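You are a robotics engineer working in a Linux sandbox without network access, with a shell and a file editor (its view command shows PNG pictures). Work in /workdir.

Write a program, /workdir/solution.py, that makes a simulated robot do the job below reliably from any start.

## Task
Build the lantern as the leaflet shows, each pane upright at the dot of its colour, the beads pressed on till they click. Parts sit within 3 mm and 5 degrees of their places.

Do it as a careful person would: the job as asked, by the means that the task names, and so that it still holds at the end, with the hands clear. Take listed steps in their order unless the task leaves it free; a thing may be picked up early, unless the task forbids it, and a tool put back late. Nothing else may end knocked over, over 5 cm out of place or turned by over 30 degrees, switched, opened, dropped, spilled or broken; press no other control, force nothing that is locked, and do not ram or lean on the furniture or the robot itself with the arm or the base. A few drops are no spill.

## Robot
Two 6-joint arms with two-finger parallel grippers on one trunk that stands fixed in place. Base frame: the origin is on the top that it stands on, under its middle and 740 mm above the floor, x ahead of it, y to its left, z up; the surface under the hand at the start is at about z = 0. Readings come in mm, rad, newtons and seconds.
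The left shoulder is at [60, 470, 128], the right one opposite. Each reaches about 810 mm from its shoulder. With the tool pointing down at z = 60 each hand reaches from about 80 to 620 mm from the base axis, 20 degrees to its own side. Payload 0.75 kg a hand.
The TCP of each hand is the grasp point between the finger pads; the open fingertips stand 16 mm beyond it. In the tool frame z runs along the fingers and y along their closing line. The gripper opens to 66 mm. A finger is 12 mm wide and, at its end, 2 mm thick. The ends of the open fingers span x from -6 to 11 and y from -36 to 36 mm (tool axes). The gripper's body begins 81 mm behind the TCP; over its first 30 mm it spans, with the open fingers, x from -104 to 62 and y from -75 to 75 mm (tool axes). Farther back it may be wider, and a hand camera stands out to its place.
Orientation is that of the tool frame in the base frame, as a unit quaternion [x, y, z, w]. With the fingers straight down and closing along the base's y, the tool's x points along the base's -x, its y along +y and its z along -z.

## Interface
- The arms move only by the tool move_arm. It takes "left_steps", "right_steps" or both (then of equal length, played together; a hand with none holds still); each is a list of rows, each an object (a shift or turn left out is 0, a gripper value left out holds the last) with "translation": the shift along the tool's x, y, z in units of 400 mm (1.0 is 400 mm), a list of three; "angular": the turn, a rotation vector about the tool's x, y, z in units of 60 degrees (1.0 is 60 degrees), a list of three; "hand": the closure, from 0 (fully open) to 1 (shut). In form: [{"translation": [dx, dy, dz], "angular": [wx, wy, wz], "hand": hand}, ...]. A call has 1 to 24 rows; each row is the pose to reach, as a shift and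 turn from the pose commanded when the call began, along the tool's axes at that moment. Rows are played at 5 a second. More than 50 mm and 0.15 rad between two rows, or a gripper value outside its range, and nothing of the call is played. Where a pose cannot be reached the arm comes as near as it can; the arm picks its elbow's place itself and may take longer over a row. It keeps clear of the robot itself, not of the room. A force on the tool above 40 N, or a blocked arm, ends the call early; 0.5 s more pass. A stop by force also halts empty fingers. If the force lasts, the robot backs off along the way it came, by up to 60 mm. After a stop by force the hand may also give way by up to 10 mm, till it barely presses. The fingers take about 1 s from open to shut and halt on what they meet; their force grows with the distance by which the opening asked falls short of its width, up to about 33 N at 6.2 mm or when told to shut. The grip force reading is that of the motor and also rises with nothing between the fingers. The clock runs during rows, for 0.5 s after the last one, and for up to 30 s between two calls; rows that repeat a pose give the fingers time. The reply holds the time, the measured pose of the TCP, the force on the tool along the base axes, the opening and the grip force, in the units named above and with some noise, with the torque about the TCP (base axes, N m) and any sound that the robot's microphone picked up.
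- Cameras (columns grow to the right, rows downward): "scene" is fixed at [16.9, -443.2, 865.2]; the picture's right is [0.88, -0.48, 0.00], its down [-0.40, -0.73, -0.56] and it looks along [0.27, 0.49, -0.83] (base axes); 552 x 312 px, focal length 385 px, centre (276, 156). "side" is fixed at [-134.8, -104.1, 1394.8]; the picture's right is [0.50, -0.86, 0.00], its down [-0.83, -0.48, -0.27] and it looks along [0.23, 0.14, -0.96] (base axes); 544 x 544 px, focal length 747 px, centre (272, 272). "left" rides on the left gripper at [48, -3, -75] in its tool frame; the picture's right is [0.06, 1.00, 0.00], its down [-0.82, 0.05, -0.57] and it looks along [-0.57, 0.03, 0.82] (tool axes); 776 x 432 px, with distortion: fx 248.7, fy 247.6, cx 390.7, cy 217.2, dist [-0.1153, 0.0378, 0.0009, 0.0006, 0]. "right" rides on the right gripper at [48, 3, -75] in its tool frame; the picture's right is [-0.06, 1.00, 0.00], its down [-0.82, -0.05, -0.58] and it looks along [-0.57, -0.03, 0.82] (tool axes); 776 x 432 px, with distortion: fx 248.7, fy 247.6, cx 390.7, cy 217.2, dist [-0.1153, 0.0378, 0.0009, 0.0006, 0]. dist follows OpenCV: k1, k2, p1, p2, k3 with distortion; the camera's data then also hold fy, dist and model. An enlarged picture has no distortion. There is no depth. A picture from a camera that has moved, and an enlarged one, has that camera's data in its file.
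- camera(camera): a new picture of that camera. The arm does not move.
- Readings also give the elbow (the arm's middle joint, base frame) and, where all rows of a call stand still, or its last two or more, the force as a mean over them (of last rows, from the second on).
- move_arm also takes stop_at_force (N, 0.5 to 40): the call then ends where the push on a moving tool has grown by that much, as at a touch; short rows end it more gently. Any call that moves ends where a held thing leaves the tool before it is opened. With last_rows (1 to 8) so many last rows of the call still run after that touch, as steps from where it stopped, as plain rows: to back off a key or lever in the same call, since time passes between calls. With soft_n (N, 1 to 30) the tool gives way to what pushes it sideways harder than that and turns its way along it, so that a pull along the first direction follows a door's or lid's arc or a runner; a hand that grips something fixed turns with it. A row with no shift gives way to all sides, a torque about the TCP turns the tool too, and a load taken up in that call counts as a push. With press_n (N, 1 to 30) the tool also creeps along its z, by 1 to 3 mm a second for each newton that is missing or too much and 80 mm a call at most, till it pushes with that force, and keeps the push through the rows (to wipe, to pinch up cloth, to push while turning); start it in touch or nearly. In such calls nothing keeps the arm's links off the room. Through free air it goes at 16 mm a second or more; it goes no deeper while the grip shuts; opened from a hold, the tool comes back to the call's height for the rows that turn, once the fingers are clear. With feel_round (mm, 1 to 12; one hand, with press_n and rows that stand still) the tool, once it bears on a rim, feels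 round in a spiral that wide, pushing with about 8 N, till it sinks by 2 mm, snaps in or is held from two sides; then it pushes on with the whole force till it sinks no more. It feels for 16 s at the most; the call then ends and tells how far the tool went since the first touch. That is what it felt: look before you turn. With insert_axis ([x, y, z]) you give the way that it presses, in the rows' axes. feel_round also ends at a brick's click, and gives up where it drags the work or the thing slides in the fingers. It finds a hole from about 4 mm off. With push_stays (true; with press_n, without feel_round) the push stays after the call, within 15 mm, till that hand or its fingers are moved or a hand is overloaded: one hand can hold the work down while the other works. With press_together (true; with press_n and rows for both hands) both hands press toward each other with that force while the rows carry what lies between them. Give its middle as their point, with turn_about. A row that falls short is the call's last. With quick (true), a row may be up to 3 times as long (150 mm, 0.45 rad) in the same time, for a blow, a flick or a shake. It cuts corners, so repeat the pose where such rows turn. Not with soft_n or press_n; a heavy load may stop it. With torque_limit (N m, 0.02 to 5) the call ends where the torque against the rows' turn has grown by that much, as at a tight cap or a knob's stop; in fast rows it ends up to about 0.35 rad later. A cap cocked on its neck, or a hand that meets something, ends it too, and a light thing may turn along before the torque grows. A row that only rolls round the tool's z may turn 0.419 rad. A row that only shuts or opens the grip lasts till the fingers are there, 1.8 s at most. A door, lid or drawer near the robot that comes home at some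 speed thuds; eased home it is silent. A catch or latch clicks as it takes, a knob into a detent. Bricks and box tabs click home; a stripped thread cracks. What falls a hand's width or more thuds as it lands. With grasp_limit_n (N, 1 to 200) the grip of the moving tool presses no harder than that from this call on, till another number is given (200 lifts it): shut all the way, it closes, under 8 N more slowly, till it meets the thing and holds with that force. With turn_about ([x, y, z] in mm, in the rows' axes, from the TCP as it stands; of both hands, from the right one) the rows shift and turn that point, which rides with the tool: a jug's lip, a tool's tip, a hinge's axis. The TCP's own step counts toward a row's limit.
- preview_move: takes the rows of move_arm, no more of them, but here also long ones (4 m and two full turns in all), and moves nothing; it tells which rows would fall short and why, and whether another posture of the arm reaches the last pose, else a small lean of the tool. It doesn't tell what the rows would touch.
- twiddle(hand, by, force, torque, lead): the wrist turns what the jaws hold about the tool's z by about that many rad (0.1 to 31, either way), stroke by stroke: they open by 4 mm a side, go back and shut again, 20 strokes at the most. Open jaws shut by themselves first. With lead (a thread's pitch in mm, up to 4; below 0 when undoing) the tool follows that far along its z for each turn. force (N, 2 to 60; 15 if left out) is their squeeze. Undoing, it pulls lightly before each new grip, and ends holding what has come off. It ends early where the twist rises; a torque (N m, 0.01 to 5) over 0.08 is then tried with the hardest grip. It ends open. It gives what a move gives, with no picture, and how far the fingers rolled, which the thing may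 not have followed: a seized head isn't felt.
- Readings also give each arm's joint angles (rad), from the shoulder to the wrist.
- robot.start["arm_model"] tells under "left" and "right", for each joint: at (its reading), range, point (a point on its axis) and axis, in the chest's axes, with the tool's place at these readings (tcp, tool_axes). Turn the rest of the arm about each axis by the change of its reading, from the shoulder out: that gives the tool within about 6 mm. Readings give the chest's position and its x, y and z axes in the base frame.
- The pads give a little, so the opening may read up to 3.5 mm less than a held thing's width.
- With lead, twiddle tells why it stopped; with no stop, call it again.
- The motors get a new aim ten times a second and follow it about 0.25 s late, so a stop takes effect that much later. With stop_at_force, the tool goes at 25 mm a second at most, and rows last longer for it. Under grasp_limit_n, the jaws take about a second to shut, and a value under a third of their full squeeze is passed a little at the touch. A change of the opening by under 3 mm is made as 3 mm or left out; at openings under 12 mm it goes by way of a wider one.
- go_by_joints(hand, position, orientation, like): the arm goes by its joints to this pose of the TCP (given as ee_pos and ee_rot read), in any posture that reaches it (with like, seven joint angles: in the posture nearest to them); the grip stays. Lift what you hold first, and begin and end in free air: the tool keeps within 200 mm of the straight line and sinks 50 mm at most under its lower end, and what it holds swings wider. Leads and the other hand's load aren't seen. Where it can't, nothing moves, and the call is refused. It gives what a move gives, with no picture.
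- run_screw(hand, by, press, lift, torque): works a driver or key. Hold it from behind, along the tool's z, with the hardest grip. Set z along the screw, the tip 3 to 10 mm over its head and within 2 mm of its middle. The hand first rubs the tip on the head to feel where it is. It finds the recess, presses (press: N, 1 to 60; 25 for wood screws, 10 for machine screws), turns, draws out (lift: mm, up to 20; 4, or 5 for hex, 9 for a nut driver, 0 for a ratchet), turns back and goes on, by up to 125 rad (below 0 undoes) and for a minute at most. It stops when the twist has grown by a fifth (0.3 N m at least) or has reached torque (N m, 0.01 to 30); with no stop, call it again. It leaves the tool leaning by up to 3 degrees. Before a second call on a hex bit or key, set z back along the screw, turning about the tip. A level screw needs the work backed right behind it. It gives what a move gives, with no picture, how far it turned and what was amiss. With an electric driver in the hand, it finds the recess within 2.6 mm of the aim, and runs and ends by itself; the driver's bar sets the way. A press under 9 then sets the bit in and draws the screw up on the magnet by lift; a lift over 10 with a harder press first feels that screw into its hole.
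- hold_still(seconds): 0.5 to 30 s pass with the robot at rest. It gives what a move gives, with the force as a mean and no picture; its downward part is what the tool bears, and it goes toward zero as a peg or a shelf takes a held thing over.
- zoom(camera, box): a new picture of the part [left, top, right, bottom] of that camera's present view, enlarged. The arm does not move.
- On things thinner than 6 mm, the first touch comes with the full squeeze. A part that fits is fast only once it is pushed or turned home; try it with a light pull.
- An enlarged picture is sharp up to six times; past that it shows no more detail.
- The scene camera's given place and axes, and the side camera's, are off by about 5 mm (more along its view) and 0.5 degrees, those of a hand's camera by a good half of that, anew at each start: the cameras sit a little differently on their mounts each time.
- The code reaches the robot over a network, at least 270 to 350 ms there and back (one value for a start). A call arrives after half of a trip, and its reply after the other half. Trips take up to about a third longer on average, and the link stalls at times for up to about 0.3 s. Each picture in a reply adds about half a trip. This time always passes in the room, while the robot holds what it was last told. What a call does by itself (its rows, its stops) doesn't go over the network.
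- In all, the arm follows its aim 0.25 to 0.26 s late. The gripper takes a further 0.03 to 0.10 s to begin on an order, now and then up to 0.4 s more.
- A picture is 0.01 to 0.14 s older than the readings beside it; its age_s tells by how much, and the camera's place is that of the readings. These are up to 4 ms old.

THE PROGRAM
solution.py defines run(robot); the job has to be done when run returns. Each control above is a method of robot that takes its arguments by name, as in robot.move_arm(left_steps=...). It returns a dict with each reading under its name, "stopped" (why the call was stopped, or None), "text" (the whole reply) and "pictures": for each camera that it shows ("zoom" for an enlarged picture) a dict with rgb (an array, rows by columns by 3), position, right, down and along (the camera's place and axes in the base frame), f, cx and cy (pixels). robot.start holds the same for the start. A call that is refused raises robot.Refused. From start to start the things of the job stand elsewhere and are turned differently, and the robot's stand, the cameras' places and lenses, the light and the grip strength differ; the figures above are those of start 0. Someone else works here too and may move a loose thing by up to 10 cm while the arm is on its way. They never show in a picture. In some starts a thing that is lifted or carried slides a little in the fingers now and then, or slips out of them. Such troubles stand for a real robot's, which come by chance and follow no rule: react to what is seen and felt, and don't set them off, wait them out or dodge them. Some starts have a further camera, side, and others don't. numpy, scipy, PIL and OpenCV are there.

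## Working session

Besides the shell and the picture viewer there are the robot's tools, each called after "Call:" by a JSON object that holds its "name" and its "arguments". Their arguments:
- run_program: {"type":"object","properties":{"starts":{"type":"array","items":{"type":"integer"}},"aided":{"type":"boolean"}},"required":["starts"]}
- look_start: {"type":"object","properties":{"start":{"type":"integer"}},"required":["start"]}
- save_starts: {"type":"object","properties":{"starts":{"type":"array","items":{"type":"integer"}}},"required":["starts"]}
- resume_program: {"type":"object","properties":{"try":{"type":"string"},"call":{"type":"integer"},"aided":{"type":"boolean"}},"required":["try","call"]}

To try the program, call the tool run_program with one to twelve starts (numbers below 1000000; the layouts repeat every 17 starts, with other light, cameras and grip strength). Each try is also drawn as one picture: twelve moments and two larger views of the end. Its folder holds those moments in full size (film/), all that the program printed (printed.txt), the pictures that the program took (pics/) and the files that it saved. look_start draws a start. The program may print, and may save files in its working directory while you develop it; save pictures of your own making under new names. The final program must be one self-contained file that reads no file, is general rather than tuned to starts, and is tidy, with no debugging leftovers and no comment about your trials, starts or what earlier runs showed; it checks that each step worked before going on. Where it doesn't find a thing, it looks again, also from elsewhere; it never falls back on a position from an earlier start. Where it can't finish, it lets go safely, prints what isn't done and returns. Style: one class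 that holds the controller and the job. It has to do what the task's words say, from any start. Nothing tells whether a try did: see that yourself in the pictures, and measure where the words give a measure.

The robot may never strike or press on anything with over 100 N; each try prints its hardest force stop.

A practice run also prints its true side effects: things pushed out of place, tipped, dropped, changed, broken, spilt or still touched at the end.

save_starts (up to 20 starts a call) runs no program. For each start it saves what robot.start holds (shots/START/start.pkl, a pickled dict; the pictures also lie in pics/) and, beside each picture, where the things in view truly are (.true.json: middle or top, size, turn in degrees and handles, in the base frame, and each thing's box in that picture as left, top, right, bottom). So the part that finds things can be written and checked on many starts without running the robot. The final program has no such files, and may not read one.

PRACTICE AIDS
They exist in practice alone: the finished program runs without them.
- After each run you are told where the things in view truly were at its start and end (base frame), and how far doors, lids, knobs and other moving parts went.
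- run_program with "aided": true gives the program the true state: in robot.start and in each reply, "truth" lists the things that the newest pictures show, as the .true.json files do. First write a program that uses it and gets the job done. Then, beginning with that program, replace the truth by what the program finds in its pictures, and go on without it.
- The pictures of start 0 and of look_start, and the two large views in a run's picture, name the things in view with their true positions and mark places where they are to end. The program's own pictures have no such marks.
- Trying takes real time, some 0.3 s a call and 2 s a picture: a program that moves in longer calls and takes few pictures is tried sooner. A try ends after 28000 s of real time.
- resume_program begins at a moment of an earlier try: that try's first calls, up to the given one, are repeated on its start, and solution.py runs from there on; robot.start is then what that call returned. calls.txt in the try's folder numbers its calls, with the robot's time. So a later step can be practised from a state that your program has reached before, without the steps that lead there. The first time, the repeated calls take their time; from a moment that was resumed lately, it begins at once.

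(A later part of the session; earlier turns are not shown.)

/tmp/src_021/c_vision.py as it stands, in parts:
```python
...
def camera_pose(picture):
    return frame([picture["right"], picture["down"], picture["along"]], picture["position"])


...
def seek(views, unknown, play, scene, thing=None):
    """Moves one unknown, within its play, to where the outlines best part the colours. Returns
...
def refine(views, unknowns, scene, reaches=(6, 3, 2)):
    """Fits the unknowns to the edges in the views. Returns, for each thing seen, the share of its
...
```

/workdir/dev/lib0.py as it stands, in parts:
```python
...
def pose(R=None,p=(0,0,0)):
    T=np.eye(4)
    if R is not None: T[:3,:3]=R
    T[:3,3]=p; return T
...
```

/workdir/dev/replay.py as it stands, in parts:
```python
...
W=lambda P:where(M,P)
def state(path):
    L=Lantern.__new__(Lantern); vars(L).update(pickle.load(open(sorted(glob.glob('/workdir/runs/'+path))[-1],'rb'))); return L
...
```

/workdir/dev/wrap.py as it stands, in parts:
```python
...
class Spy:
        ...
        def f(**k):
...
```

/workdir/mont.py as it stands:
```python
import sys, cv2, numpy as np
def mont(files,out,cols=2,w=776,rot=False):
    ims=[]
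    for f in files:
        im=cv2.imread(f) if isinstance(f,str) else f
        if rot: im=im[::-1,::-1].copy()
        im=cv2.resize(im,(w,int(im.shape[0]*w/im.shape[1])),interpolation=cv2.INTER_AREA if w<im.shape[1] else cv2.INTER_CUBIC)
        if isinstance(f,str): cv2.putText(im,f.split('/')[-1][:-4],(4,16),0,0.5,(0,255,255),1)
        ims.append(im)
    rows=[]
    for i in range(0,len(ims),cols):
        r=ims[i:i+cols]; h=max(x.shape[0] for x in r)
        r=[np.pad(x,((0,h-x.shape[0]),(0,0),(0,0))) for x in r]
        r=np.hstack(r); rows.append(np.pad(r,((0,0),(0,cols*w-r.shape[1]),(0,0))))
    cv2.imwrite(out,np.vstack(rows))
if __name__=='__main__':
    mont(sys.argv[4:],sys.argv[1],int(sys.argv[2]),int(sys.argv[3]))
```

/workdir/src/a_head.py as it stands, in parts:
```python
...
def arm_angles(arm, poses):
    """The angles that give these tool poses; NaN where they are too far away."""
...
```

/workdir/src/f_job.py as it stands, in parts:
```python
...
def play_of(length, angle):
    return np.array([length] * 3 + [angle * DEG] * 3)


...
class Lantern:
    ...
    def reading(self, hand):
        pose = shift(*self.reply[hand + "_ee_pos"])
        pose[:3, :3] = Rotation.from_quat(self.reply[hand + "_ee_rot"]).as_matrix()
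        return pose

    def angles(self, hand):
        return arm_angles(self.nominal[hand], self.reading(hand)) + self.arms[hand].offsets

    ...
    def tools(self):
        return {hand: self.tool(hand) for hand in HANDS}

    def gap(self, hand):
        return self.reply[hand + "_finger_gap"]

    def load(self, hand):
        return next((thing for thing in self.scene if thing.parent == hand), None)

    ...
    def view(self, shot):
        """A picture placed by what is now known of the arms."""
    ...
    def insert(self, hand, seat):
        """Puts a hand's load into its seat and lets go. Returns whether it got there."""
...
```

Call:
{"name": "run_program", "arguments": {"starts": [0,1,2,4,5,7,13,16]}}

```text
start 0: the program crashed; ended at 905 s after 437 calls; force stops 0; side effects: none; picture: runs/026_start0/film.png
truly, at the start (base frame, mm): lantern base middle [320.0, 52.0, 62.0], turned 156.0 degrees; battery tea light middle [261.0, 355.0, 18.0], turned 102.0 degrees; grooved post middle [165.0, 96.0, 45.0], turned -75.0 degrees; grooved post middle [85.0, 229.0, 45.0], turned 174.0 degrees; grooved post middle [268.0, 280.0, 45.0], turned 59.0 degrees; grooved post middle [344.0, 208.0, 45.0], turned -125.0 degrees; lantern pane middle [238.0, -161.0, 51.0], turned -5.0 degrees; lantern pane middle [228.0, -263.0, 51.0], turned -5.0 degrees; lantern pane middle [242.0, -114.0, 51.0], turned -5.0 degrees; lantern pane middle [233.0, -214.0, 51.0], turned -5.0 degrees; lantern roof middle [357.0, 515.0, 21.0], turned 36.0 degrees; cap bead middle [140.0, 6.0, 9.0], turned -158.0 degrees; cap bead middle [86.0, -159.0, 9.0], turned -105.0 degrees; cap bead middle [124.0, -33.0, 9.0], turned -102.0 degrees; cap bead middle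 [193.0, -39.0, 9.0], turned -4.0 degrees; slotted block middle [235.0, -187.0, 11.0], turned -95.0 degrees
truly, at the end (base frame, mm): lantern base middle [320.0, 52.0, 62.0], turned 156.0 degrees; battery tea light middle [189.0, 40.0, 18.0], turned -105.0 degrees; grooved post middle [165.0, 96.0, 45.0], turned -75.0 degrees; grooved post middle [85.0, 229.0, 45.0], turned 174.0 degrees; grooved post middle [268.0, 280.0, 45.0], turned 59.0 degrees; grooved post middle [344.0, 208.0, 45.0], turned -125.0 degrees; lantern pane middle [238.0, -161.0, 51.0], turned -5.0 degrees; lantern pane middle [228.0, -263.0, 51.0], turned -5.0 degrees; lantern pane middle [242.0, -114.0, 51.0], turned -5.0 degrees; lantern pane middle [233.0, -214.0, 51.0], turned -5.0 degrees; lantern roof middle [357.0, 515.0, 21.0], turned 36.0 degrees; cap bead middle [140.0, 6.0, 9.0], turned -158.0 degrees; cap bead middle [86.0, -159.0, 9.0], turned -105.0 degrees; cap bead middle [124.0, -33.0, 9.0], turned -102.0 degrees; cap bead middle [193.0, -39.0, 9.0], turned -4.0 degrees; slotted block middle [235.0, -187.0, 11.0], turned -95.0 degrees
Traceback (most recent call last):
  File "solution.py", line 4, in run
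    Wr.make(M)(robot).build()
    ~~~~~~~~~~~~~~~~~~~~~~~^^
  File "/workdir/src/f_job.py", line 885, in build
    self.fit(*step)
    ~~~~~~~~^^^^^^^
  File "/workdir/dev/wrap.py", line 40, in g
    try: r=f(s,*a,**k)
           ~^^^^^^^^^^
  File "/workdir/src/f_job.py", line 880, in fit
    raise RuntimeError(f"the {kind} can't be fitted")
RuntimeError: the light can't be fitted

start 1: the program ran to its end; ended at 1543 s after 733 calls; force stops 0; side effects: none; picture: runs/026_start1/film.png
truly, at the start (base frame, mm): lantern base middle [370.0, -48.0, 62.0], turned 165.0 degrees; battery tea light middle [104.0, 27.0, 18.0], turned 174.0 degrees; grooved post middle [157.0, -27.0, 45.0], turned 104.0 degrees; grooved post middle [331.0, 222.0, 45.0], turned 179.0 degrees; grooved post middle [99.0, 82.0, 45.0], turned 111.0 degrees; grooved post middle [225.0, 111.0, 45.0], turned -28.0 degrees; lantern pane middle [368.0, -238.0, 51.0], turned -23.0 degrees; lantern pane middle [328.0, -333.0, 51.0], turned -23.0 degrees; lantern pane middle [386.0, -194.0, 51.0], turned -23.0 degrees; lantern pane middle [347.0, -287.0, 51.0], turned -23.0 degrees; lantern roof middle [535.0, 275.0, 21.0], turned 175.0 degrees; cap bead middle [54.0, -143.0, 9.0], turned 136.0 degrees; cap bead middle [129.0, -117.0, 9.0], turned -74.0 degrees; cap bead middle [266.0, -127.0, 9.0], turned 50.0 degrees; cap bead middle [161.0, -252.0, 9.0], turned 68.0 degrees; slotted block middle [358.0, -262.0, 11.0], turned -113.0 degrees
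truly, at the end (base frame, mm): lantern base middle [370.0, -46.0, 62.0], turned 167.0 degrees; battery tea light middle [370.0, -46.0, 38.0], turned -78.0 degrees; grooved post middle [339.0, 5.0, 65.0], turned -105.0 degrees; grooved post middle [420.0, -14.0, 65.0], turned -107.0 degrees; grooved post middle [319.0, -77.0, 65.0], turned 76.0 degrees; grooved post middle [402.0, -96.0, 65.0], turned -13.0 degrees; lantern pane middle [360.0, -87.0, 65.0], turned -13.0 degrees; lantern pane middle [411.0, -55.0, 65.0], turned -102.0 degrees; lantern pane middle [329.0, -37.0, 65.0], turned -103.0 degrees; lantern pane middle [379.0, -5.0, 65.0], turned -13.0 degrees; lantern roof middle [370.0, -46.0, 131.0], turned 167.0 degrees; cap bead middle [401.0, -96.0, 125.0], turned -152.0 degrees; cap bead middle [339.0, 5.0, 125.0], turned -21.0 degrees; cap bead middle [420.0, -14.0, 125.0], turned -2.0 degrees; cap bead middle [320.0, -77.0, 125.0], turned -39.0 degrees; slotted block middle [357.0, -264.0, 11.0], turned -113.0 degrees
Looking again: the fingers missed the bead.

start 2: the program ran to its end; ended at 2247 s after 1088 calls; force stops 0; side effects: none; picture: runs/026_start2/film.png
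truly, at the start (base frame, mm): lantern base middle [346.0, 185.0, 62.0], turned -177.0 degrees; battery tea light middle [455.0, 366.0, 18.0], turned 64.0 degrees; grooved post middle [258.0, 88.0, 45.0], turned 135.0 degrees; grooved post middle [504.0, 421.0, 45.0], turned 97.0 degrees; grooved post middle [241.0, 28.0, 45.0], turned 179.0 degrees; grooved post middle [495.0, 485.0, 45.0], turned 166.0 degrees; lantern pane middle [380.0, -91.0, 51.0], turned -6.0 degrees; lantern pane middle [369.0, -193.0, 51.0], turned -6.0 degrees; lantern pane middle [385.0, -44.0, 51.0], turned -6.0 degrees; lantern pane middle [374.0, -144.0, 51.0], turned -6.0 degrees; lantern roof middle [323.0, 397.0, 21.0], turned -68.0 degrees; cap bead middle [288.0, -113.0, 9.0], turned 63.0 degrees; cap bead middle [86.0, 43.0, 9.0], turned -101.0 degrees; cap bead middle [284.0, 32.0, 9.0], turned 15.0 degrees; cap bead middle [232.0, -54.0, 9.0], turned -145.0 degrees; slotted block middle [377.0, -117.0, 11.0], turned -96.0 degrees
truly, at the end (base frame, mm): lantern base middle [338.0, 188.0, 62.0], turned 179.0 degrees; battery tea light middle [338.0, 188.0, 38.0], turned -28.0 degrees; grooved post middle [297.0, 232.0, 65.0], turned -1.0 degrees; grooved post middle [379.0, 146.0, 65.0], turned -88.0 degrees; grooved post middle [381.0, 229.0, 65.0], turned 3.0 degrees; grooved post middle [295.0, 147.0, 65.0], turned 88.0 degrees; lantern pane middle [337.0, 146.0, 65.0], turned -2.0 degrees; lantern pane middle [380.0, 188.0, 65.0], turned 87.0 degrees; lantern pane middle [296.0, 190.0, 65.0], turned 89.0 degrees; lantern pane middle [339.0, 230.0, 65.0], turned 178.0 degrees; lantern roof middle [338.0, 188.0, 131.0], turned 88.0 degrees; cap bead middle [367.0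, 149.0, 125.0], turned 148.0 degrees; cap bead middle [304.0, 136.0, 125.0], turned 44.0 degrees; cap bead middle [297.0, 231.0, 125.0], turned 32.0 degrees; cap bead middle [381.0, 229.0, 125.0], turned -140.0 degrees
Looking again: the fingers missed the pane.
Looking again: the bead or the base isn't where it should be.

start 4: the program crashed; ended at 1064 s after 425 calls; force stops 0; side effects: none; picture: runs/026_start4/film.png
truly, at the start (base frame, mm): lantern base middle [95.0, 269.0, 62.0], turned 61.0 degrees; battery tea light middle [295.0, 130.0, 18.0], turned -118.0 degrees; grooved post middle [180.0, -42.0, 45.0], turned -25.0 degrees; grooved post middle [324.0, -34.0, 45.0], turned 83.0 degrees; grooved post middle [206.0, 15.0, 45.0], turned 59.0 degrees; grooved post middle [248.0, -95.0, 45.0], turned -111.0 degrees; lantern pane middle [369.0, -186.0, 51.0], turned -15.0 degrees; lantern pane middle [342.0, -285.0, 51.0], turned -15.0 degrees; lantern pane middle [381.0, -141.0, 51.0], turned -15.0 degrees; lantern pane middle [355.0, -237.0, 51.0], turned -15.0 degrees; lantern roof middle [356.0, 288.0, 21.0], turned 68.0 degrees; cap bead middle [79.0, -206.0, 9.0], turned 66.0 degrees; cap bead middle [242.0, -194.0, 9.0], turned -98.0 degrees; cap bead middle [327.0, -76.0, 9.0], turned -143.0 degrees; cap bead middle [240.0, -268.0, 9.0], turned 23.0 degrees; slotted block middle [362.0, -212.0, 11.0], turned -105.0 degrees
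truly, at the end (base frame, mm): lantern base middle [95.0, 269.0, 62.0], turned 61.0 degrees; battery tea light middle [299.0, 155.0, 18.0], turned -117.0 degrees; grooved post middle [180.0, -42.0, 45.0], turned -25.0 degrees; grooved post middle [324.0, -34.0, 45.0], turned 83.0 degrees; grooved post middle [206.0, 15.0, 45.0], turned 59.0 degrees; grooved post middle [248.0, -95.0, 45.0], turned -111.0 degrees; lantern pane middle [369.0, -186.0, 51.0], turned -15.0 degrees; lantern pane middle [342.0, -285.0, 51.0], turned -15.0 degrees; lantern pane middle [381.0, -141.0, 51.0], turned -15.0 degrees; lantern pane middle [355.0, -237.0, 51.0], turned -15.0 degrees; lantern roof middle [356.0, 288.0, 21.0], turned 68.0 degrees; cap bead middle [79.0, -206.0, 9.0], turned 66.0 degrees; cap bead middle [242.0, -194.0, 9.0], turned -98.0 degrees; cap bead middle [327.0, -76.0, 9.0], turned -143.0 degrees; cap bead middle [240.0, -268.0, 9.0], turned 23.0 degrees; slotted block middle [362.0, -212.0, 11.0], turned -105.0 degrees
e
    self.take(hand, thing, grip)
    ~~~~~~~~~^^^^^^^^^^^^^^^^^^^
  File "/workdir/dev/wrap.py", line 40, in g
    try: r=f(s,*a,**k)
           ~^^^^^^^^^^
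  File "/workdir/src/f_job.py", line 638, in take
    self.close_on(hand, thing, grip)
    ~~~~~~~~~~~~~^^^^^^^^^^^^^^^^^^^
  File "/workdir/dev/wrap.py", line 40, in g
    try: r=f(s,*a,**k)
           ~^^^^^^^^^^
  File "/workdir/src/f_job.py", line 623, in close_on
    raise RuntimeError(f"the fingers missed the {thing.kind}")
RuntimeError: the fingers missed the light

During handling of the above exception, another exception occurred:

Traceback (most recent call last):
  File "solution.py", line 4, in run
    Wr.make(M)(robot).build()
    ~~~~~~~~~~~~~~~~~~~~~~~^^
  File "/workdir/src/f_job.py", line 885, in build
    self.fit(*step)
    ~~~~~~~~^^^^^^^
  File "/workdir/dev/wrap.py", line 40, in g
    try: r=f(s,*a,**k)
           ~^^^^^^^^^^
  File "/workdir/src/f_job.py", line 879, in fit
    self.recover()
    ~~~~~~~~~~~~^^
  File "/workdir/dev/wrap.py", line 40, in g
    try: r=f(s,*a,**k)
           ~^^^^^^^^^^
  File "/workdir/src/f_job.py", line 869, in recover
    self.look_again()
    ~~~~~~~~~~~~~~~^^
  File "/workdir/src/f_job.py", line 478, in look_again
    shots = self.look_round(wide) + shots[1:7]
            ~~~~~~~~~~~~~~~^^^^^^
  File "/workdir/src/f_job.py", line 466, in look_round
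    return [self.snap("scene")] + [shot for hand in HANDS for shot in self.look_over(hand, wide)]
                                                                      ~~~~~~~~~~~~~~^^^^^^^^^^^^
  File "/workdir/src/f_job.py", line 336, in look_over
    self.go_best(hand, angles, shown - sights[:, 2] + self.rng.uniform(0, wide / 300, len(shown)))
    ~~~~~~~~~~~~^^^^^^^^^^^^^^^^^^^^^^^^^^^^^^^^^^^^^^^^^^^^^^^^^^^^^^^^^^^^^^^^^^^^^^^^^^^^^^^^^^
  File "/workdir/src/f_job.py", line 314, in go_best
    self.travel(hand, best, None if self.load(hand) else OPEN)
    ~~~~~~~~~~~^^^^^^^^^^^^^^^^^^^^^^^^^^^^^^^^^^^^^^^^^^^^^^^
  File "/workdir/dev/wrap.py", line 40, in g
    try: r=f(s,*a,**k)
           ~^^^^^^^^^^
  File "/workdir/src/f_job.py", line 171, in travel
    raise RuntimeError(f"the {hand} arm didn't get where it was sent")
RuntimeError: the left arm didn't get where it was sent

start 5: the program ran to its end; ended at 1681 s after 853 calls; force stops 0; side effects: none; picture: runs/026_start5/film.png
truly, at the start (base frame, mm): lantern base middle [155.0, 49.0, 62.0], turned -164.0 degrees; battery tea light middle [408.0, 200.0, 18.0], turned 138.0 degrees; grooved post middle [312.0, 66.0, 45.0], turned 156.0 degrees; grooved post middle [296.0, 121.0, 45.0], turned -109.0 degrees; grooved post middle [261.0, 194.0, 45.0], turned -92.0 degrees; grooved post middle [421.0, 74.0, 45.0], turned -3.0 degrees; lantern pane middle [455.0, -85.0, 51.0], turned -27.0 degrees; lantern pane middle [409.0, -177.0, 51.0], turned -27.0 degrees; lantern pane middle [477.0, -43.0, 51.0], turned -27.0 degrees; lantern pane middle [432.0, -132.0, 51.0], turned -27.0 degrees; lantern roof middle [405.0, 443.0, 21.0], turned -52.0 degrees; cap bead middle [140.0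, -75.0, 9.0], turned -54.0 degrees; cap bead middle [114.0, -131.0, 9.0], turned 110.0 degrees; cap bead middle [309.0, -83.0, 9.0], turned 178.0 degrees; cap bead middle [154.0, -136.0, 9.0], turned 165.0 degrees; slotted block middle [443.0, -108.0, 11.0], turned -117.0 degrees
truly, at the end (base frame, mm): lantern base middle [150.0, 54.0, 62.0], turned -171.0 degrees; battery tea light middle [150.0, 55.0, 38.0], turned -64.0 degrees; grooved post middle [102.0, 89.0, 65.0], turned 8.0 degrees; grooved post middle [115.0, 6.0, 65.0], turned 99.0 degrees; grooved post middle [198.0, 19.0, 65.0], turned -176.0 degrees; grooved post middle [185.0, 102.0, 65.0], turned -172.0 degrees; lantern pane middle [156.0, 13.0, 65.0], turned 9.0 degrees; lantern pane middle [192.0, 61.0, 65.0], turned -81.0 degrees; lantern pane middle [108.0, 48.0, 65.0], turned 99.0 degrees; lantern pane middle [143.0, 96.0, 65.0], turned 9.0 degrees; lantern roof middle [149.0, 54.0, 131.0], turned 9.0 degrees; cap bead middle [198.0, 19.0, 127.0], turned -101.0 degrees; cap bead middle [102.0, 89.0, 125.0], turned 51.0 degrees; cap bead middle [185.0, 102.0, 125.0], turned -175.0 degrees; cap bead middle [115.0, 6.0, 125.0], turned 159.0 degrees

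start 7: the program ran to its end; ended at 1956 s after 945 calls; force stops 0; side effects: none; picture: runs/026_start7/film.png
truly, at the start (base frame, mm): lantern base middle [430.0, -70.0, 62.0], turned -73.0 degrees; battery tea light middle [341.0, 47.0, 18.0], turned -163.0 degrees; grooved post middle [388.0, 145.0, 45.0], turned -32.0 degrees; grooved post middle [329.0, 158.0, 45.0], turned 116.0 degrees; grooved post middle [159.0, 100.0, 45.0], turned 22.0 degrees; grooved post middle [280.0, -164.0, 45.0], turned 88.0 degrees; lantern pane middle [361.0, -327.0, 51.0], turned 25.0 degrees; lantern pane middle [404.0, -421.0, 51.0], turned 25.0 degrees; lantern pane middle [341.0, -285.0, 51.0], turned 25.0 degrees; lantern pane middle [383.0, -375.0, 51.0], turned 25.0 degrees; lantern roof middle [190.0, 326.0, 21.0], turned 175.0 degrees; cap bead middle [94.0, -170.0, 9.0], turned 82.0 degrees; cap bead middle [212.0, -267.0, 9.0], turned 81.0 degrees; cap bead middle [234.0, -216.0, 9.0], turned 101.0 degrees; cap bead middle [102.0, -306.0, 9.0], turned -115.0 degrees; slotted block middle [372.0, -351.0, 11.0], turned -65.0 degrees
truly, at the end (base frame, mm): lantern base middle [428.0, -69.0, 62.0], turned -76.0 degrees; battery tea light middle [428.0, -68.0, 38.0], turned 45.0 degrees; grooved post middle [479.0, -99.0, 65.0], turned 14.0 degrees; grooved post middle [398.0, -120.0, 65.0], turned -165.0 degrees; grooved post middle [377.0, -38.0, 65.0], turned -76.0 degrees; grooved post middle [458.0, -17.0, 65.0], turned 105.0 degrees; lantern pane middle [469.0, -58.0, 65.0], turned -76.0 degrees; lantern pane middle [418.0, -28.0, 65.0], turned -166.0 degrees; lantern pane middle [439.0, -109.0, 65.0], turned 15.0 degrees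; lantern pane middle [388.0, -78.0, 65.0], turned 105.0 degrees; lantern roof middle [428.0, -68.0, 131.0], turned 104.0 degrees; cap bead middle [377.0, -39.0, 125.0], turned -11.0 degrees; cap bead middle [398.0, -120.0, 125.0], turned 124.0 degrees; cap bead middle [458.0, -18.0, 125.0], turned 166.0 degrees; cap bead middle [479.0, -99.0, 125.0], turned 41.0 degrees; slotted block middle [372.0, -352.0, 11.0], turned -65.0 degrees
Looking again: the roof isn't where it was.

start 13: the program ran to its end; ended at 2291 s after 1058 calls; force stops 0; side effects: none; picture: runs/026_start13/film.png
truly, at the start (base frame, mm): lantern base middle [467.0, -24.0, 62.0], turned -2.0 degrees; battery tea light middle [339.0, 387.0, 18.0], turned -174.0 degrees; grooved post middle [214.0, 211.0, 45.0], turned -10.0 degrees; grooved post middle [312.0, 41.0, 45.0], turned -136.0 degrees; grooved post middle [389.0, 570.0, 45.0], turned -46.0 degrees; grooved post middle [511.0, 383.0, 45.0], turned -6.0 degrees; lantern pane middle [340.0, -138.0, 51.0], turned 2.0 degrees; lantern pane middle [343.0, -241.0, 51.0], turned 2.0 degrees; lantern pane middle [339.0, -91.0, 51.0], turned 2.0 degrees; lantern pane middle [341.0, -191.0, 51.0], turned 2.0 degrees; lantern roof middle [419.0, 234.0, 21.0], turned -91.0 degrees; cap bead middle [128.0, -62.0, 9.0], turned -28.0 degrees; cap bead middle [120.0, -13.0, 9.0], turned -11.0 degrees; cap bead middle [326.0, 124.0, 9.0], turned -81.0 degrees; cap bead middle [212.0, -20.0, 9.0], turned -34.0 degrees; slotted block middle [341.0, -164.0, 11.0], turned -88.0 degrees
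truly, at the end (base frame, mm): lantern base middle [461.0, -16.0, 62.0], turned 1.0 degrees; battery tea light middle [461.0, -16.0, 38.0], turned -173.0 degrees; grooved post middle [505.0, -57.0, 65.0], turned -178.0 degrees; grooved post middle [421.0, -59.0, 65.0], turned -91.0 degrees; grooved post middle [502.0, 27.0, 65.0], turned 91.0 degrees; grooved post middle [418.0, 25.0, 65.0], turned 93.0 degrees; lantern pane middle [461.0, 26.0, 65.0], turned -179.0 degrees; lantern pane middle [420.0, -17.0, 65.0], turned -89.0 degrees; lantern pane middle [503.0, -15.0, 65.0], turned 92.0 degrees; lantern pane middle [462.0, -59.0, 65.0], turned -178.0 degrees; lantern roof middle [461.0, -16.0, 131.0], turned -89.0 degrees; cap bead middle [418.0, 25.0, 125.0], turned -129.0 degrees; cap bead middle [420.0, -59.0, 125.0], turned -120.0 degrees; cap bead middle [502.0, 27.0, 125.0], turned -139.0 degrees; cap bead middle [504.0, -57.0, 125.0], turned 135.0 degrees
Looking again: the left arm finds no free way.
Looking again: the left arm finds no free way.
Looking again: the left arm finds no free way.
Looking again: the bead or the base isn't where it should be.

start 16: the program ran to its end; ended at 1953 s after 905 calls; force stops 0; side effects: none; picture: runs/026_start16/film.png
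truly, at the start (base frame, mm): lantern base middle [90.0, 223.0, 62.0], turned 0.0 degrees; battery tea light middle [457.0, 95.0, 18.0], turned -20.0 degrees; grooved post middle [364.0, 312.0, 45.0], turned 79.0 degrees; grooved post middle [154.0, 0.0, 45.0], turned 154.0 degrees; grooved post middle [475.0, 8.0, 45.0], turned 155.0 degrees; grooved post middle [331.0, -93.0, 45.0], turned 65.0 degrees; lantern pane middle [328.0, -229.0, 51.0], turned 2.0 degrees; lantern pane middle [332.0, -332.0, 51.0], turned 2.0 degrees; lantern pane middle [327.0, -182.0, 51.0], turned 2.0 degrees; lantern pane middle [330.0, -282.0, 51.0], turned 2.0 degrees; lantern roof middle [255.0, 441.0, 21.0], turned -10.0 degrees; cap bead middle [222.0, 39.0, 9.0], turned 33.0 degrees; cap bead middle [223.0, -114.0, 9.0], turned 40.0 degrees; cap bead middle [321.0, -33.0, 9.0], turned -149.0 degrees; cap bead middle [229.0, -60.0, 9.0], turned -127.0 degrees; slotted block middle [329.0, -256.0, 11.0], turned -88.0 degrees
truly, at the end (base frame, mm): lantern base middle [95.0, 237.0, 62.0], turned 3.0 degrees; battery tea light middle [95.0, 237.0, 38.0], turned -168.0 degrees; grooved post middle [135.0, 281.0, 65.0], turned 1.0 degrees; grooved post middle [56.0, 193.0, 65.0], turned 1.0 degrees; grooved post middle [51.0, 277.0, 65.0], turned 3.0 degrees; grooved post middle [139.0, 197.0, 65.0], turned -87.0 degrees; lantern pane middle [93.0, 279.0, 65.0], turned 3.0 degrees; lantern pane middle [54.0, 236.0, 65.0], turned -87.0 degrees; lantern pane middle [137.0, 239.0, 65.0], turned 93.0 degrees; lantern pane middle [97.0, 195.0, 65.0], turned -177.0 degrees; lantern roof middle [95.0, 237.0, 131.0], turned 93.0 degrees; cap bead middle [139.0, 197.0, 127.0],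 turned 59.0 degrees; cap bead middle [55.0, 193.0, 125.0], turned 33.0 degrees; cap bead middle [52.0, 277.0, 125.0], turned 134.0 degrees; cap bead middle [135.0, 281.0, 127.0], turned 180.0 degrees; slotted block middle [329.0, -254.0, 11.0], turned -88.0 degrees
Looking again: the pane isn't where it was.
```

```bash
cd /workdir; tail -3 /tmp/mem.log; sort -k2 -n /tmp/mem.log | tail -1; dev/lg 026_start0 . 170 | head -70
```

```text
14:57:06 388 21 16 2 
14:58:06 471 21 2 
14:59:06 358 21 2 
14:30:05 1628 225 208 207 206 206 206 205 204 21 16 16 16 
21 find_base (318.2 51.3 0|0 0 66.7)
69 calibrate True (317.6 52.6 0|0 0 66.6) {'green': 3, 'blue': 2, 'red': 0, 'yellow': 1} [0.52 0.63 0.42 0.35 0.31 0.26 0.31 0.46 0.86 0.42 0.22 0.27 0.53]
69 find leaflet 0.38@468,-3
69 find block 0.32@235,-187
69 find_panes green:0.42 blue:0.43 red:0.56 yellow:0.60
69 find roof 0.37@353,516
69 find post 0.43@163,96 0.52@264,279 0.50@341,209 0.40@82,229
69 find light 0.47@256,356
69 find bead 0.36@192,-40 0.36@123,-34 0.37@138,5 0.33@86,-160
69 take_stock True
69 CHECKPOINT survey real 126 cpu 13
69 choose light left at (256.0 356.4 0|0 0 0) tilt 0
72 locate light True gain 0.52 li51/178 (253.9 358.9 0|0 0 0)
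76 close_on gap 35.8 force 33.1 (-0.2 0 21.9|46.3 174.0 -0.2)
77 CHECKPOINT took_light real 138 cpu 14
85 measure True part (1.9 1.5 -2.8|0.2 -0.5 -0.2) base (0 1.4 0|0 0 0) ba84/608 li74/273 []
85 CHECKPOINT lined real 157 cpu 15
89 measure True part (-0.2 0 0|0 0 0) base (-0.1 -0.2 0|0 0 0) ba45/319 li54/199 []
90 poise 1.9 (-0.8 1.0 11.0|0.2 0.1 0.2) F 1 -2 4
91 poise 1.4 (1.3 -0.2 7.1|0.2 0 -0.3) F 1 -2 4
92 poise 1.6 (-0.7 1.4 6.4|0 0 0.2) F 2 -3 7
93 poise 1.4 (0.7 -1.1 7.3|0.1 0.2 0.2) F 2 -2 3
94 poise 1.4 (0 -1.4 8.1|0.2 0.1 0) F 2 -2 4
95 poise 0.7 (0.7 0.1 7.5|-0.1 0 -0.3) F 3 -2 4
96 sink -1.5 0 (0.8 0.2 5.4|-0.1 0 -0.3) F 0 0 14
97 sink 3.4 5 (0.9 0.5 5.3|0 0 -0.3) F 1 -4 12
101 measure True part (-0.2 0 0|0 0 0) base (0 -0.2 0|0 0 0) ba42/316 li50/198 []
102 poise 1.7 (-1.3 -1.0 7.2|0 0.1 -0.2) F 2 -2 3
103 poise 1.4 (1.1 0.9 6.6|-0.4 -0.1 0) F 0 1 3
104 poise 0.8 (-0.2 0.7 6.9|0 0.1 0) F 2 -3 4
105 sink -1.5 0 (-0.5 1.3 6.0|0.1 0.1 0.2) F 2 -4 15
106 sink 3.9 5 (-0.5 1.6 6.0|0.2 0.1 0.2) F 0 0 9
110 measure True part (-0.1 0 0|0 0 0) base (0 -0.2 0|0 0 0) ba42/318 li50/197 []
111 poise 0.4 (-0.3 0 8.3|0.1 -0.1 0.2) F 2 -3 4
112 sink -1.5 0 (-0.6 0.3 6.4|0.4 0.1 0.4) F 2 -4 15
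113 sink 4.4 5 (-0.5 0.4 6.4|0.4 0.2 0.2) F 1 -1 10
117 measure True part (-0.1 0 0|0 0 0) base (-0.1 -0.1 0|0 0 0) ba42/314 li51/196 []
118 poise 1.2 (1.1 -0.2 8.4|-0.2 -0.2 -0.2) F 2 -2 4
119 poise 1.5 (-1.2 1.0 7.9|0.2 -0.1 0) F 2 -2 5
120 poise 1.8 (1.7 -0.4 6.7|0 0.1 0) F 1 -1 4
121 poise 0.6 (-0.3 -0.2 8.6|-0.3 0 0.2) F 1 -1 4
122 sink -1.5 0 (-0.6 0.3 5.6|-0.2 0 0.2) F 1 -3 14
123 sink 3.6 5 (-0.6 0.5 5.5|-0.1 0.2 0.2) F 0 0 12
127 measure True part (0 0 0|0 0 0) base (-0.1 -0.1 0|0 0 0) ba41/317 li50/196 []
128 poise 2.0 (1.7 -0.8 6.2|-0.4 -0.4 0.2) F -1 3 2
129 poise 1.1 (-0.2 -0.8 6.0|-0.1 0.3 -0.3) F 3 -5 2
130 poise 1.3 (-1.0 -0.4 9.5|0.1 0.1 0) F 1 -2 4
131 poise 0.6 (0.1 0.6 8.0|0.1 -0.1 0.1) F 2 -2 4
132 sink -1.5 0 (-0.1 0.8 5.6|0.2 0 0.1) F 2 -2 15
133 sink 3.6 5 (-0.1 0.9 5.6|0.2 0 0.1) F 1 -2 13
137 insert False
142 measure True part (2.2 0.8 -1.5|0 0 -0.1) base (0.2 0.3 0|0 0 0.1) ba86/594 li45/294 []
142 CHECKPOINT lined real 254 cpu 17
146 measure False part (0 0 0|0 0 0) base (0 0 0|0 0 0) ba44/354 li39/201 []
148 insert False
154 CHECKPOINT set real 282 cpu 19
154 choose light left at (182.5 38.3 0|0 0 150.1) tilt 0
157 locate light True gain 0.70 li65/170 (184.4 41.3 0|0 0 150.1)
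161 close_on gap 35.8 force 33.2 (1.0 0 21.7|-46.9 -173.7 0.3)
162 CHECKPOINT took_light real 293 cpu 21
169 measure True part (0 1.5 -2.5|-0.1 -0.5 0.2) base (-0.1 0.4 0|0 0 0) ba83/646 li76/286 []
169 CHECKPOINT lined real 309 cpu 22
173 measure True part (-0.2 0 0|0 0 0) base (0 -0.1 0|0 0 0) ba44/262 li53/197 []
174 poise 2.3 (-0.8 1.9 9.5|0.5 0.1 -0.3) F 2 -2 4
175 poise 1.4 (0.4 -1.3 6.8|-0.1 -0.1 0.3) F 1 -2 4
176 poise 1.2 (1.1 0 8.1|-0.2 0 0.3) F 1 0 4
177 poise 0.5 (0.4 -0.3 8.0|0 0.1 0) F 2 -1 4
178 sink -1.5 0 (1.2 0.2 5.1|-0.1 0 -0.1) F 0 0 12
179 sink 3.1 5 (2.2 -0.2 4.0|-0.1 -0.1 -0.1) F -2 2 9
183 measure True part (-0.2 0 0|0 0 0) base (0 -0.2 0|0 0 0) ba51/423 li54/190 []
```

```bash
cd /workdir; d=runs/026_start0; ls $d | grep -E '^v0' | head -24; python3 mont.py m1.png 2 776 $d/v002_measure_light.jpg $d/v003_measure_light.jpg $d/v004_measure_light.jpg $d/v005_measure_light.jpg $d/v006_measure_light.jpg $d/v008_measure_light.jpg; echo ok
```

```text
v001_locate_light.jpg
v002_measure_light.jpg
v003_measure_light.jpg
v004_measure_light.jpg
v005_measure_light.jpg
v006_measure_light.jpg
v007_measure_light.jpg
v008_measure_light.jpg
v009_measure_light.jpg
v010_measure_light.jpg
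v011_measure_light.jpg
v012_measure_light.jpg
v013_measure_light.jpg
v014_measure_light.jpg
v015_measure_light.jpg
v016_measure_light.jpg
v017_measure_light.jpg
v018_measure_light.jpg
v019_measure_light.jpg
v020_locate_light.jpg
v021_measure_light.jpg
v022_measure_light.jpg
v023_measure_light.jpg
v024_measure_light.jpg
ok
```

View /workdir/m1.png

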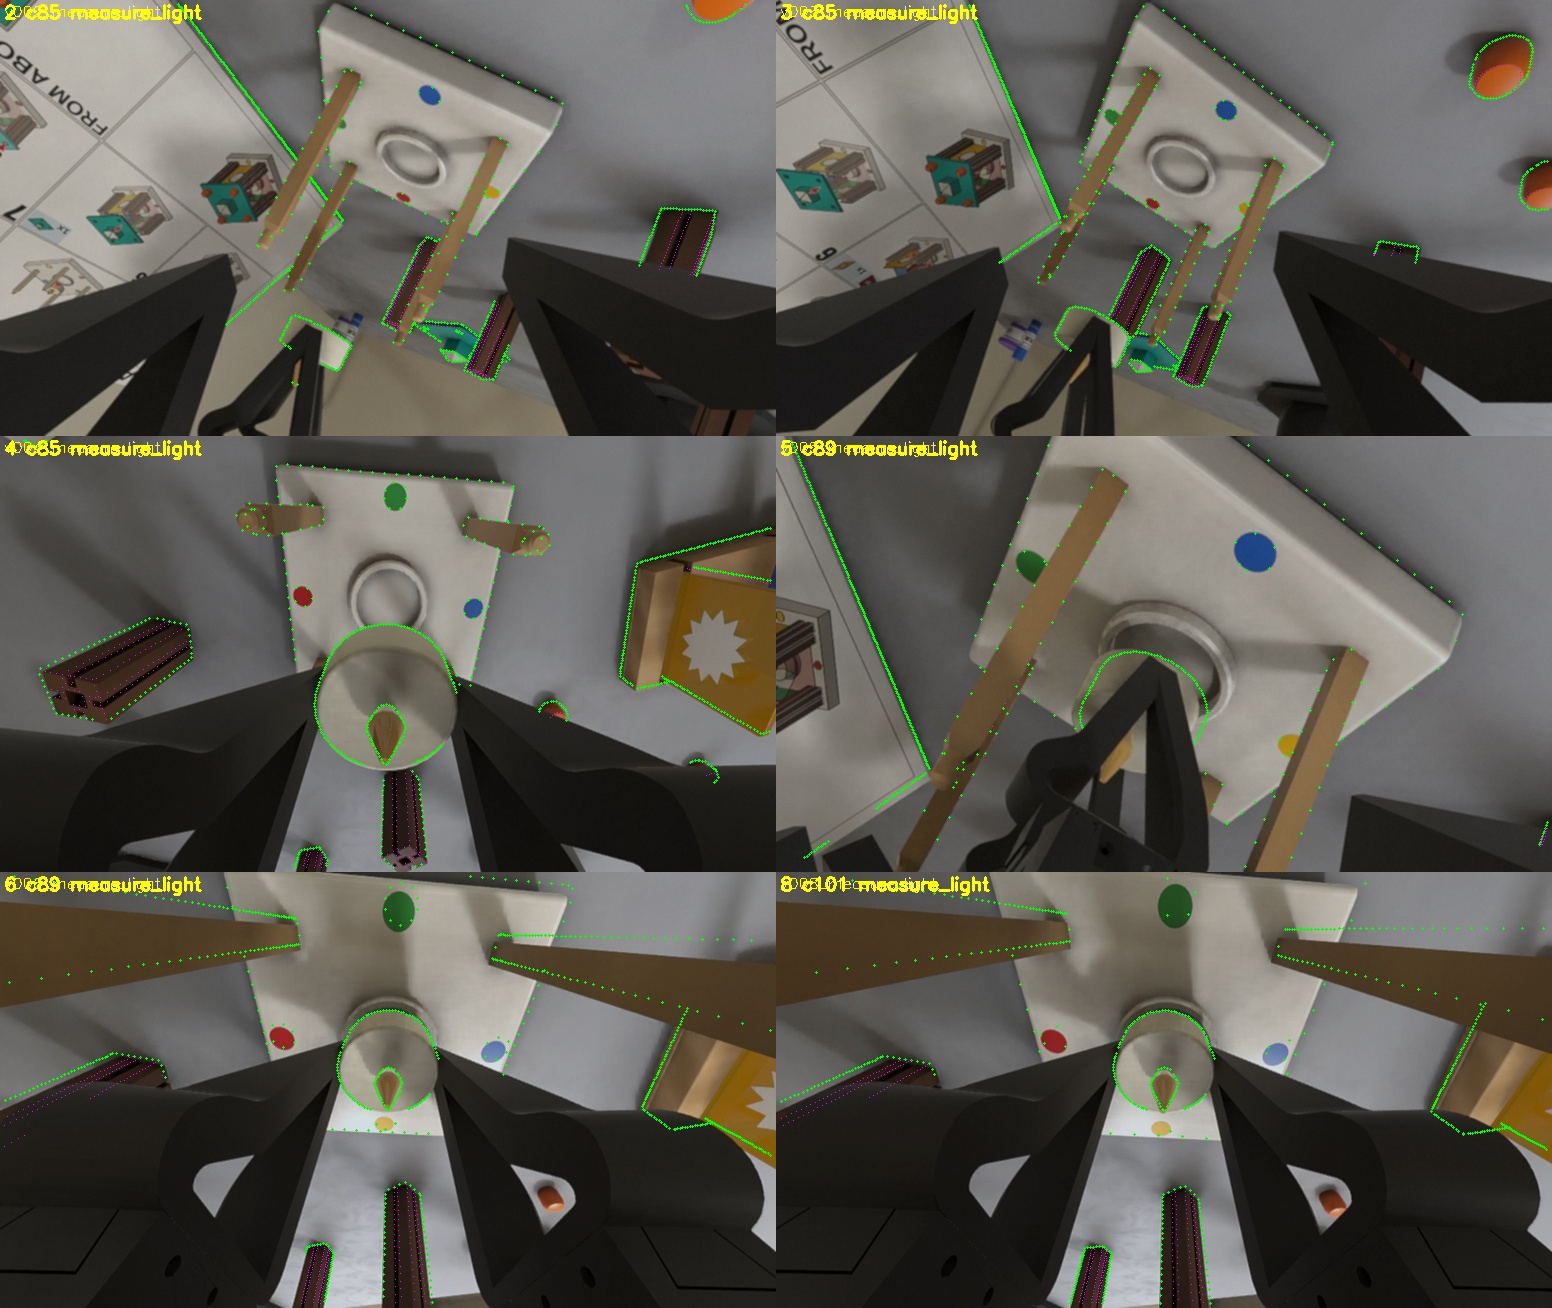

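```bash
cd /workdir; cat dev/replay.py; for s in 1 2 5 7 13 16; do echo "== $s"; grep -E 'measure|choose|insert' runs/026_start$s/log.txt | awk '/choose/{printf "\n%s%s%s:", substr($4,1,2), substr($5,1,1), $NF} /measure/{for(i=1;i<=NF;i++) if($i ~ /^ba[0-9]/){split($i,a,"/"); printf " %s%s", substr(a[1],3), ($4=="False"?"F":"")}} /insert False/{printf " X"}' | tr '\n' ';' ; echo; done
```

```text
import sys,pickle,glob,time; sys.path[:0]=['/workdir/src','/workdir/dev','/workdir']
import f_job as M
from f_job import *
from mont import mont
from wrap import where
np.set_printoptions(precision=2,suppress=True,linewidth=200)
W=lambda P:where(M,P)
def state(path):
    L=Lantern.__new__(Lantern); vars(L).update(pickle.load(open(sorted(glob.glob('/workdir/runs/'+path))[-1],'rb'))); return L
def bgr(v,k=120): return np.clip((v.rgb/v.balance if hasattr(v,'rgb') else v.image)*k,0,255).astype(np.uint8)[...,::-1].copy()
def draw(v,things,scene=None,k=120):
    im=bgr(v,k)
    for t in things:
        l=outline(v,t,scene or things,300)
        for (x,y),o in zip(l.pixels,l.outer): cv2.circle(im,(int(x),int(y)),1 if o else 0,(0,255,0) if o else (255,0,255),-1)
    return im
== 1
;lir0: 77 86 84;por20: 78 78 80;por10: 72 74 73;por20: 74 83 83;pol30: 72 71 77;par20: 58 68 66;par10: 49 59 62;par40: 43 53 54;par10: 52 60 58;rol20: 48 51 45;bel10:;bel10: 32F 31 15 9;ber10: 40 23F X 38 20 33;ber10: 34 10 21 4;bel20: 50 0
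== 2
;lil0: 80 86 80;pol10: 79 84 85;pol10: 74 80 79;pol10: 69 69 73;pol10: 77 82 81;par50: 73 79 64;pal40: 56 62 61;par50: 68 57 59 47 65 71 65;pal20:;pal20: 61 48 43;rol20: 37 61 55;bel10: 42 31 23;bel10: 21 32F X 17 25 23;bel10: 23 15 17F X 38 48 46 47 49 47 X;bel0: 37 26 42F X 37 29 32F X;bel20: 19 14 15 X 22 15 15;bel20: 42 10 X 50F 51F;bel10: 58 53 50 46 53 51 X 58 66 67 70 58 54 75
== 5
;lil0: 80 89 87;pol10: 86 80 82;pol10: 83 82 82;pol10: 77 88 86;pol10: 87 78 79;par20: 68 75 71 71 73 77 72 X 75 65 67;par10: 77 81 81;par60: 78 63 61;par20: 55 73F X 58 50F X 59 40 35 X 43 49 51;rol20: 67 95 96;bel10: 67 22 21 21 26;bel10: 49 22 17;bel10: 57 48 63;ber20: 43 33 38F X 39 12
== 7
;lil0:;lir0: 81 73 73 X 77 75 69;por30: 81 78 84;por20: 81 86F X 82 90 91;por50: 77 79 79;por50: 83 89 87;par20: 71 74 79;par40: 64 79 77;par10: 67 60 61;par20: 73 73 73;rol30:;rol30: 76 96 96;ber20: 55 33 29 35 28 X 49 52 41F X;ber20: 45 49 44 X 52 37 41 31;bel20: 59 49 43;ber10: 48 21 11 X 46 11;ber20: 60 4 2 9 6 0 0
== 13
;lil50:;lil50:;lil50:;lil50:;lil50:;lil50:;lil50:;lil50: 77 63 75F X 77 69 76;pol40: 83 78 81;pol20: 78 81 80 82;por20: 70 71 70;por40: 68 80F X 73 82 82F X;por30: 75 74 78;par20: 60 59 56;par50: 56 56 61;par20: 67 65 63;par50: 58 68 63;rol30: 42 26 31;bel30: 50 21 30 X 48 26 26;bel20: 55 19 23F X 56 23 25F X;bel20: 54 22F X 55 20 24 X;bel10: 54F 56F 58 23 21F X 52 21 24 24 24;ber10: 41 45 50;ber20: 43 14 22F X 43 27 21 20
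== 16
;lil0: 73 84 83;pol0: 80 82 86;pol20: 67 68 71;pol10: 66 70 75;pol20: 76 73 77;par50: 67 59F X 68 56 57;par50: 62 49 48;par50:;par50: 49 41 44;par50: 56 39 40 63;rol10: 24 25 48;bel10: 22 10F X 33 18 17F X;bel10: 28 17F X 26 11F X;bel10: 20 25 30;bel10: 27 15 22;bel20: 18 19 20;bel10: 33 52 20F X 34 54 49 45 73
```

```bash
cd /workdir; df -h . | tail -1; du -sh runs; ls runs/026_start0/pics | sed -n '50,62p'; sed -n '84,92p' runs/026_start0/calls.txt | cut -c1-150; cat runs/026_start0/pics/$(ls runs/026_start0/pics | grep json | sed -n 35p); ls runs/026_start0/*.pkl | head -5
```

```text
/dev/vda        252G  5.7G   76G   7% /
4.3G	runs
070_zoom.png
074_zoom.json
074_zoom.png
078_zoom.json
078_zoom.png
079_zoom.json
079_zoom.png
083_zoom.json
083_zoom.png
085_zoom.json
085_zoom.png
088_zoom.json
088_zoom.png
84 205.4 s zoom
85 206.0 s zoom
86 212.3 s move_arm
87 214.0 s move_arm
88 214.3 s zoom
89 214.8 s zoom
90 217.7 s move_arm
91 220.2 s move_arm
92 222.7 s move_arm
{"position": [352.8, 21.8, 239.8], "right": [-0.3918, -0.9195, -0.0299], "down": [-0.8056, 0.3271, 0.4939], "along": [-0.4444, 0.2177, -0.8689], "f": 330.6, "cx": 389.4, "cy": 303.9, "age_s": 0.024}runs/026_start0/ck_0069_survey.pkl
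runs/026_start0/ck_0077_took_light.pkl
runs/026_start0/ck_0085_lined.pkl
runs/026_start0/ck_0142_lined.pkl
runs/026_start0/ck_0154_set.pkl
```

```bash
cd /workdir; cat >> dev/replay.py <<'E'
import json,os
def pic(run,n):
    p=json.load(open(f'/workdir/runs/{run}/pics/{n:03d}_zoom.json')); p['rgb']=cv2.imread(f'/workdir/runs/{run}/pics/{n:03d}_zoom.png')[...,::-1].copy(); return p
def shot(L,run,n,cam,angles=None):
    p=pic(run,n); a={h:arm_angles(L.nominal[h],L.reading(h)) for h in HANDS}; a.update(angles or {})
    a[cam]=arm_angles(L.nominal[cam],camera_pose(p)@inv(L.nominal[cam].camera))
    return SimpleNamespace(camera=cam,picture=p,gaps={h:L.gap(h) for h in HANDS},angles=a)
E
cat > /tmp/t1.py <<'E'
import sys; sys.path.insert(0,'/workdir/dev')
from replay import *
run='026_start0'; L=state(run+'/ck_0085*'); arm=L.arms['left']; print(arm.links,np.degrees(arm.offsets))
ims=[]
for n in (85,89,101,110,117,127):
    s=shot(L,run,n,'left'); v=L.view(s); P=v.pose.copy(); play=play_of(3,1.5)
    seek([v],v,play,L.scene,L.base); seek([v],v,play/3,L.scene,L.base); r=refine([v],[(v,play),(L.base,0*play)],L.scene)
    T=v.pose@inv(arm.camera); a0=s.angles['left']+arm.offsets
    print(n,r[id(L.base)],W(inv(v.tools['left'])@T),np.degrees(a0),'d',np.degrees(arm_angles(arm,T)-a0))
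E
python3 /tmp/t1.py
```

```text
[305.86 300.   199.76] [ 1.59  1.09 -0.62 -3.82  2.61 -1.09]Traceback (most recent call last):
  File "/tmp/t1.py", line 9, in <module>
    print(n,r[id(L.base)],W(inv(v.tools['left'])@T),np.degrees(a0),'d',np.degrees(arm_angles(arm,T)-a0))
            ~^^^^^^^^^^^^
KeyError: 140704084202144
```

```bash
cd /workdir; python3 - <<'E'
p='dev/replay.py'; s=open(p).read()
s=s.replace('''def pic(run,n):
''','''def pic(run,n):
    z=[int(l.split()[0]) for l in open(f'/workdir/runs/{run}/calls.txt') if l.strip().endswith('zoom')]
    n=sorted(int(f.split('_')[0]) for f in os.listdir(f'/workdir/runs/{run}/pics') if f.endswith('zoom.json'))[z.index(n)]
''')
open(p,'w').write(s)
E
grep -c zoom runs/026_start0/calls.txt; ls runs/026_start0/pics | grep -c zoom.json; python3 /tmp/t1.py
```

```text
111
111
[305.86 300.   199.76] [ 1.59  1.09 -0.62 -3.82  2.61 -1.09]
85 (np.float64(0.6824034334763949), 233) (0.4 0.5 -1.2|0.2 0.4 -0.1) [-59.36  52.89 -54.16   0.95  87.52 144.21] d [-0.18  0.02  0.19  0.41  0.02 -0.3 ]
89 (np.float64(0.9590163934426229), 122) (2.1 0.9 -0.8|0.1 0.1 -0.1) [-59.24  49.25 -69.04   1.1   68.37 143.87] d [ 0.   -0.35  0.76  0.15  0.39 -0.19]
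101 (np.float64(0.9673202614379085), 153) (2.3 0.9 -1.0|0.1 0.1 -0.2) [-59.3   48.51 -68.94   1.14  68.43 144.22] d [ 0.03 -0.37  0.84  0.11  0.47 -0.17]
110 (np.float64(0.8355263157894737), 152) (2.2 0.8 -0.8|0.0 0.1 -0.2) [-59.13  48.23 -68.49   0.94  68.84 144.  ] d [ 0.05 -0.32  0.73  0.06  0.35 -0.17]
117 (np.float64(0.9602649006622517), 151) (2.2 1.0 -0.8|0.2 0.1 -0.1) [-59.17  48.67 -69.08   1.05  68.12 143.95] d [-0.03 -0.39  0.86  0.22  0.48 -0.21]
127 (np.float64(0.9578313253012049), 166) (2.4 1.0 -0.9|0.0 0.0 -0.2) [-59.31  48.54 -69.4    1.14  68.34 143.77] d [ 0.04 -0.4   0.88  0.06  0.47 -0.15]
```

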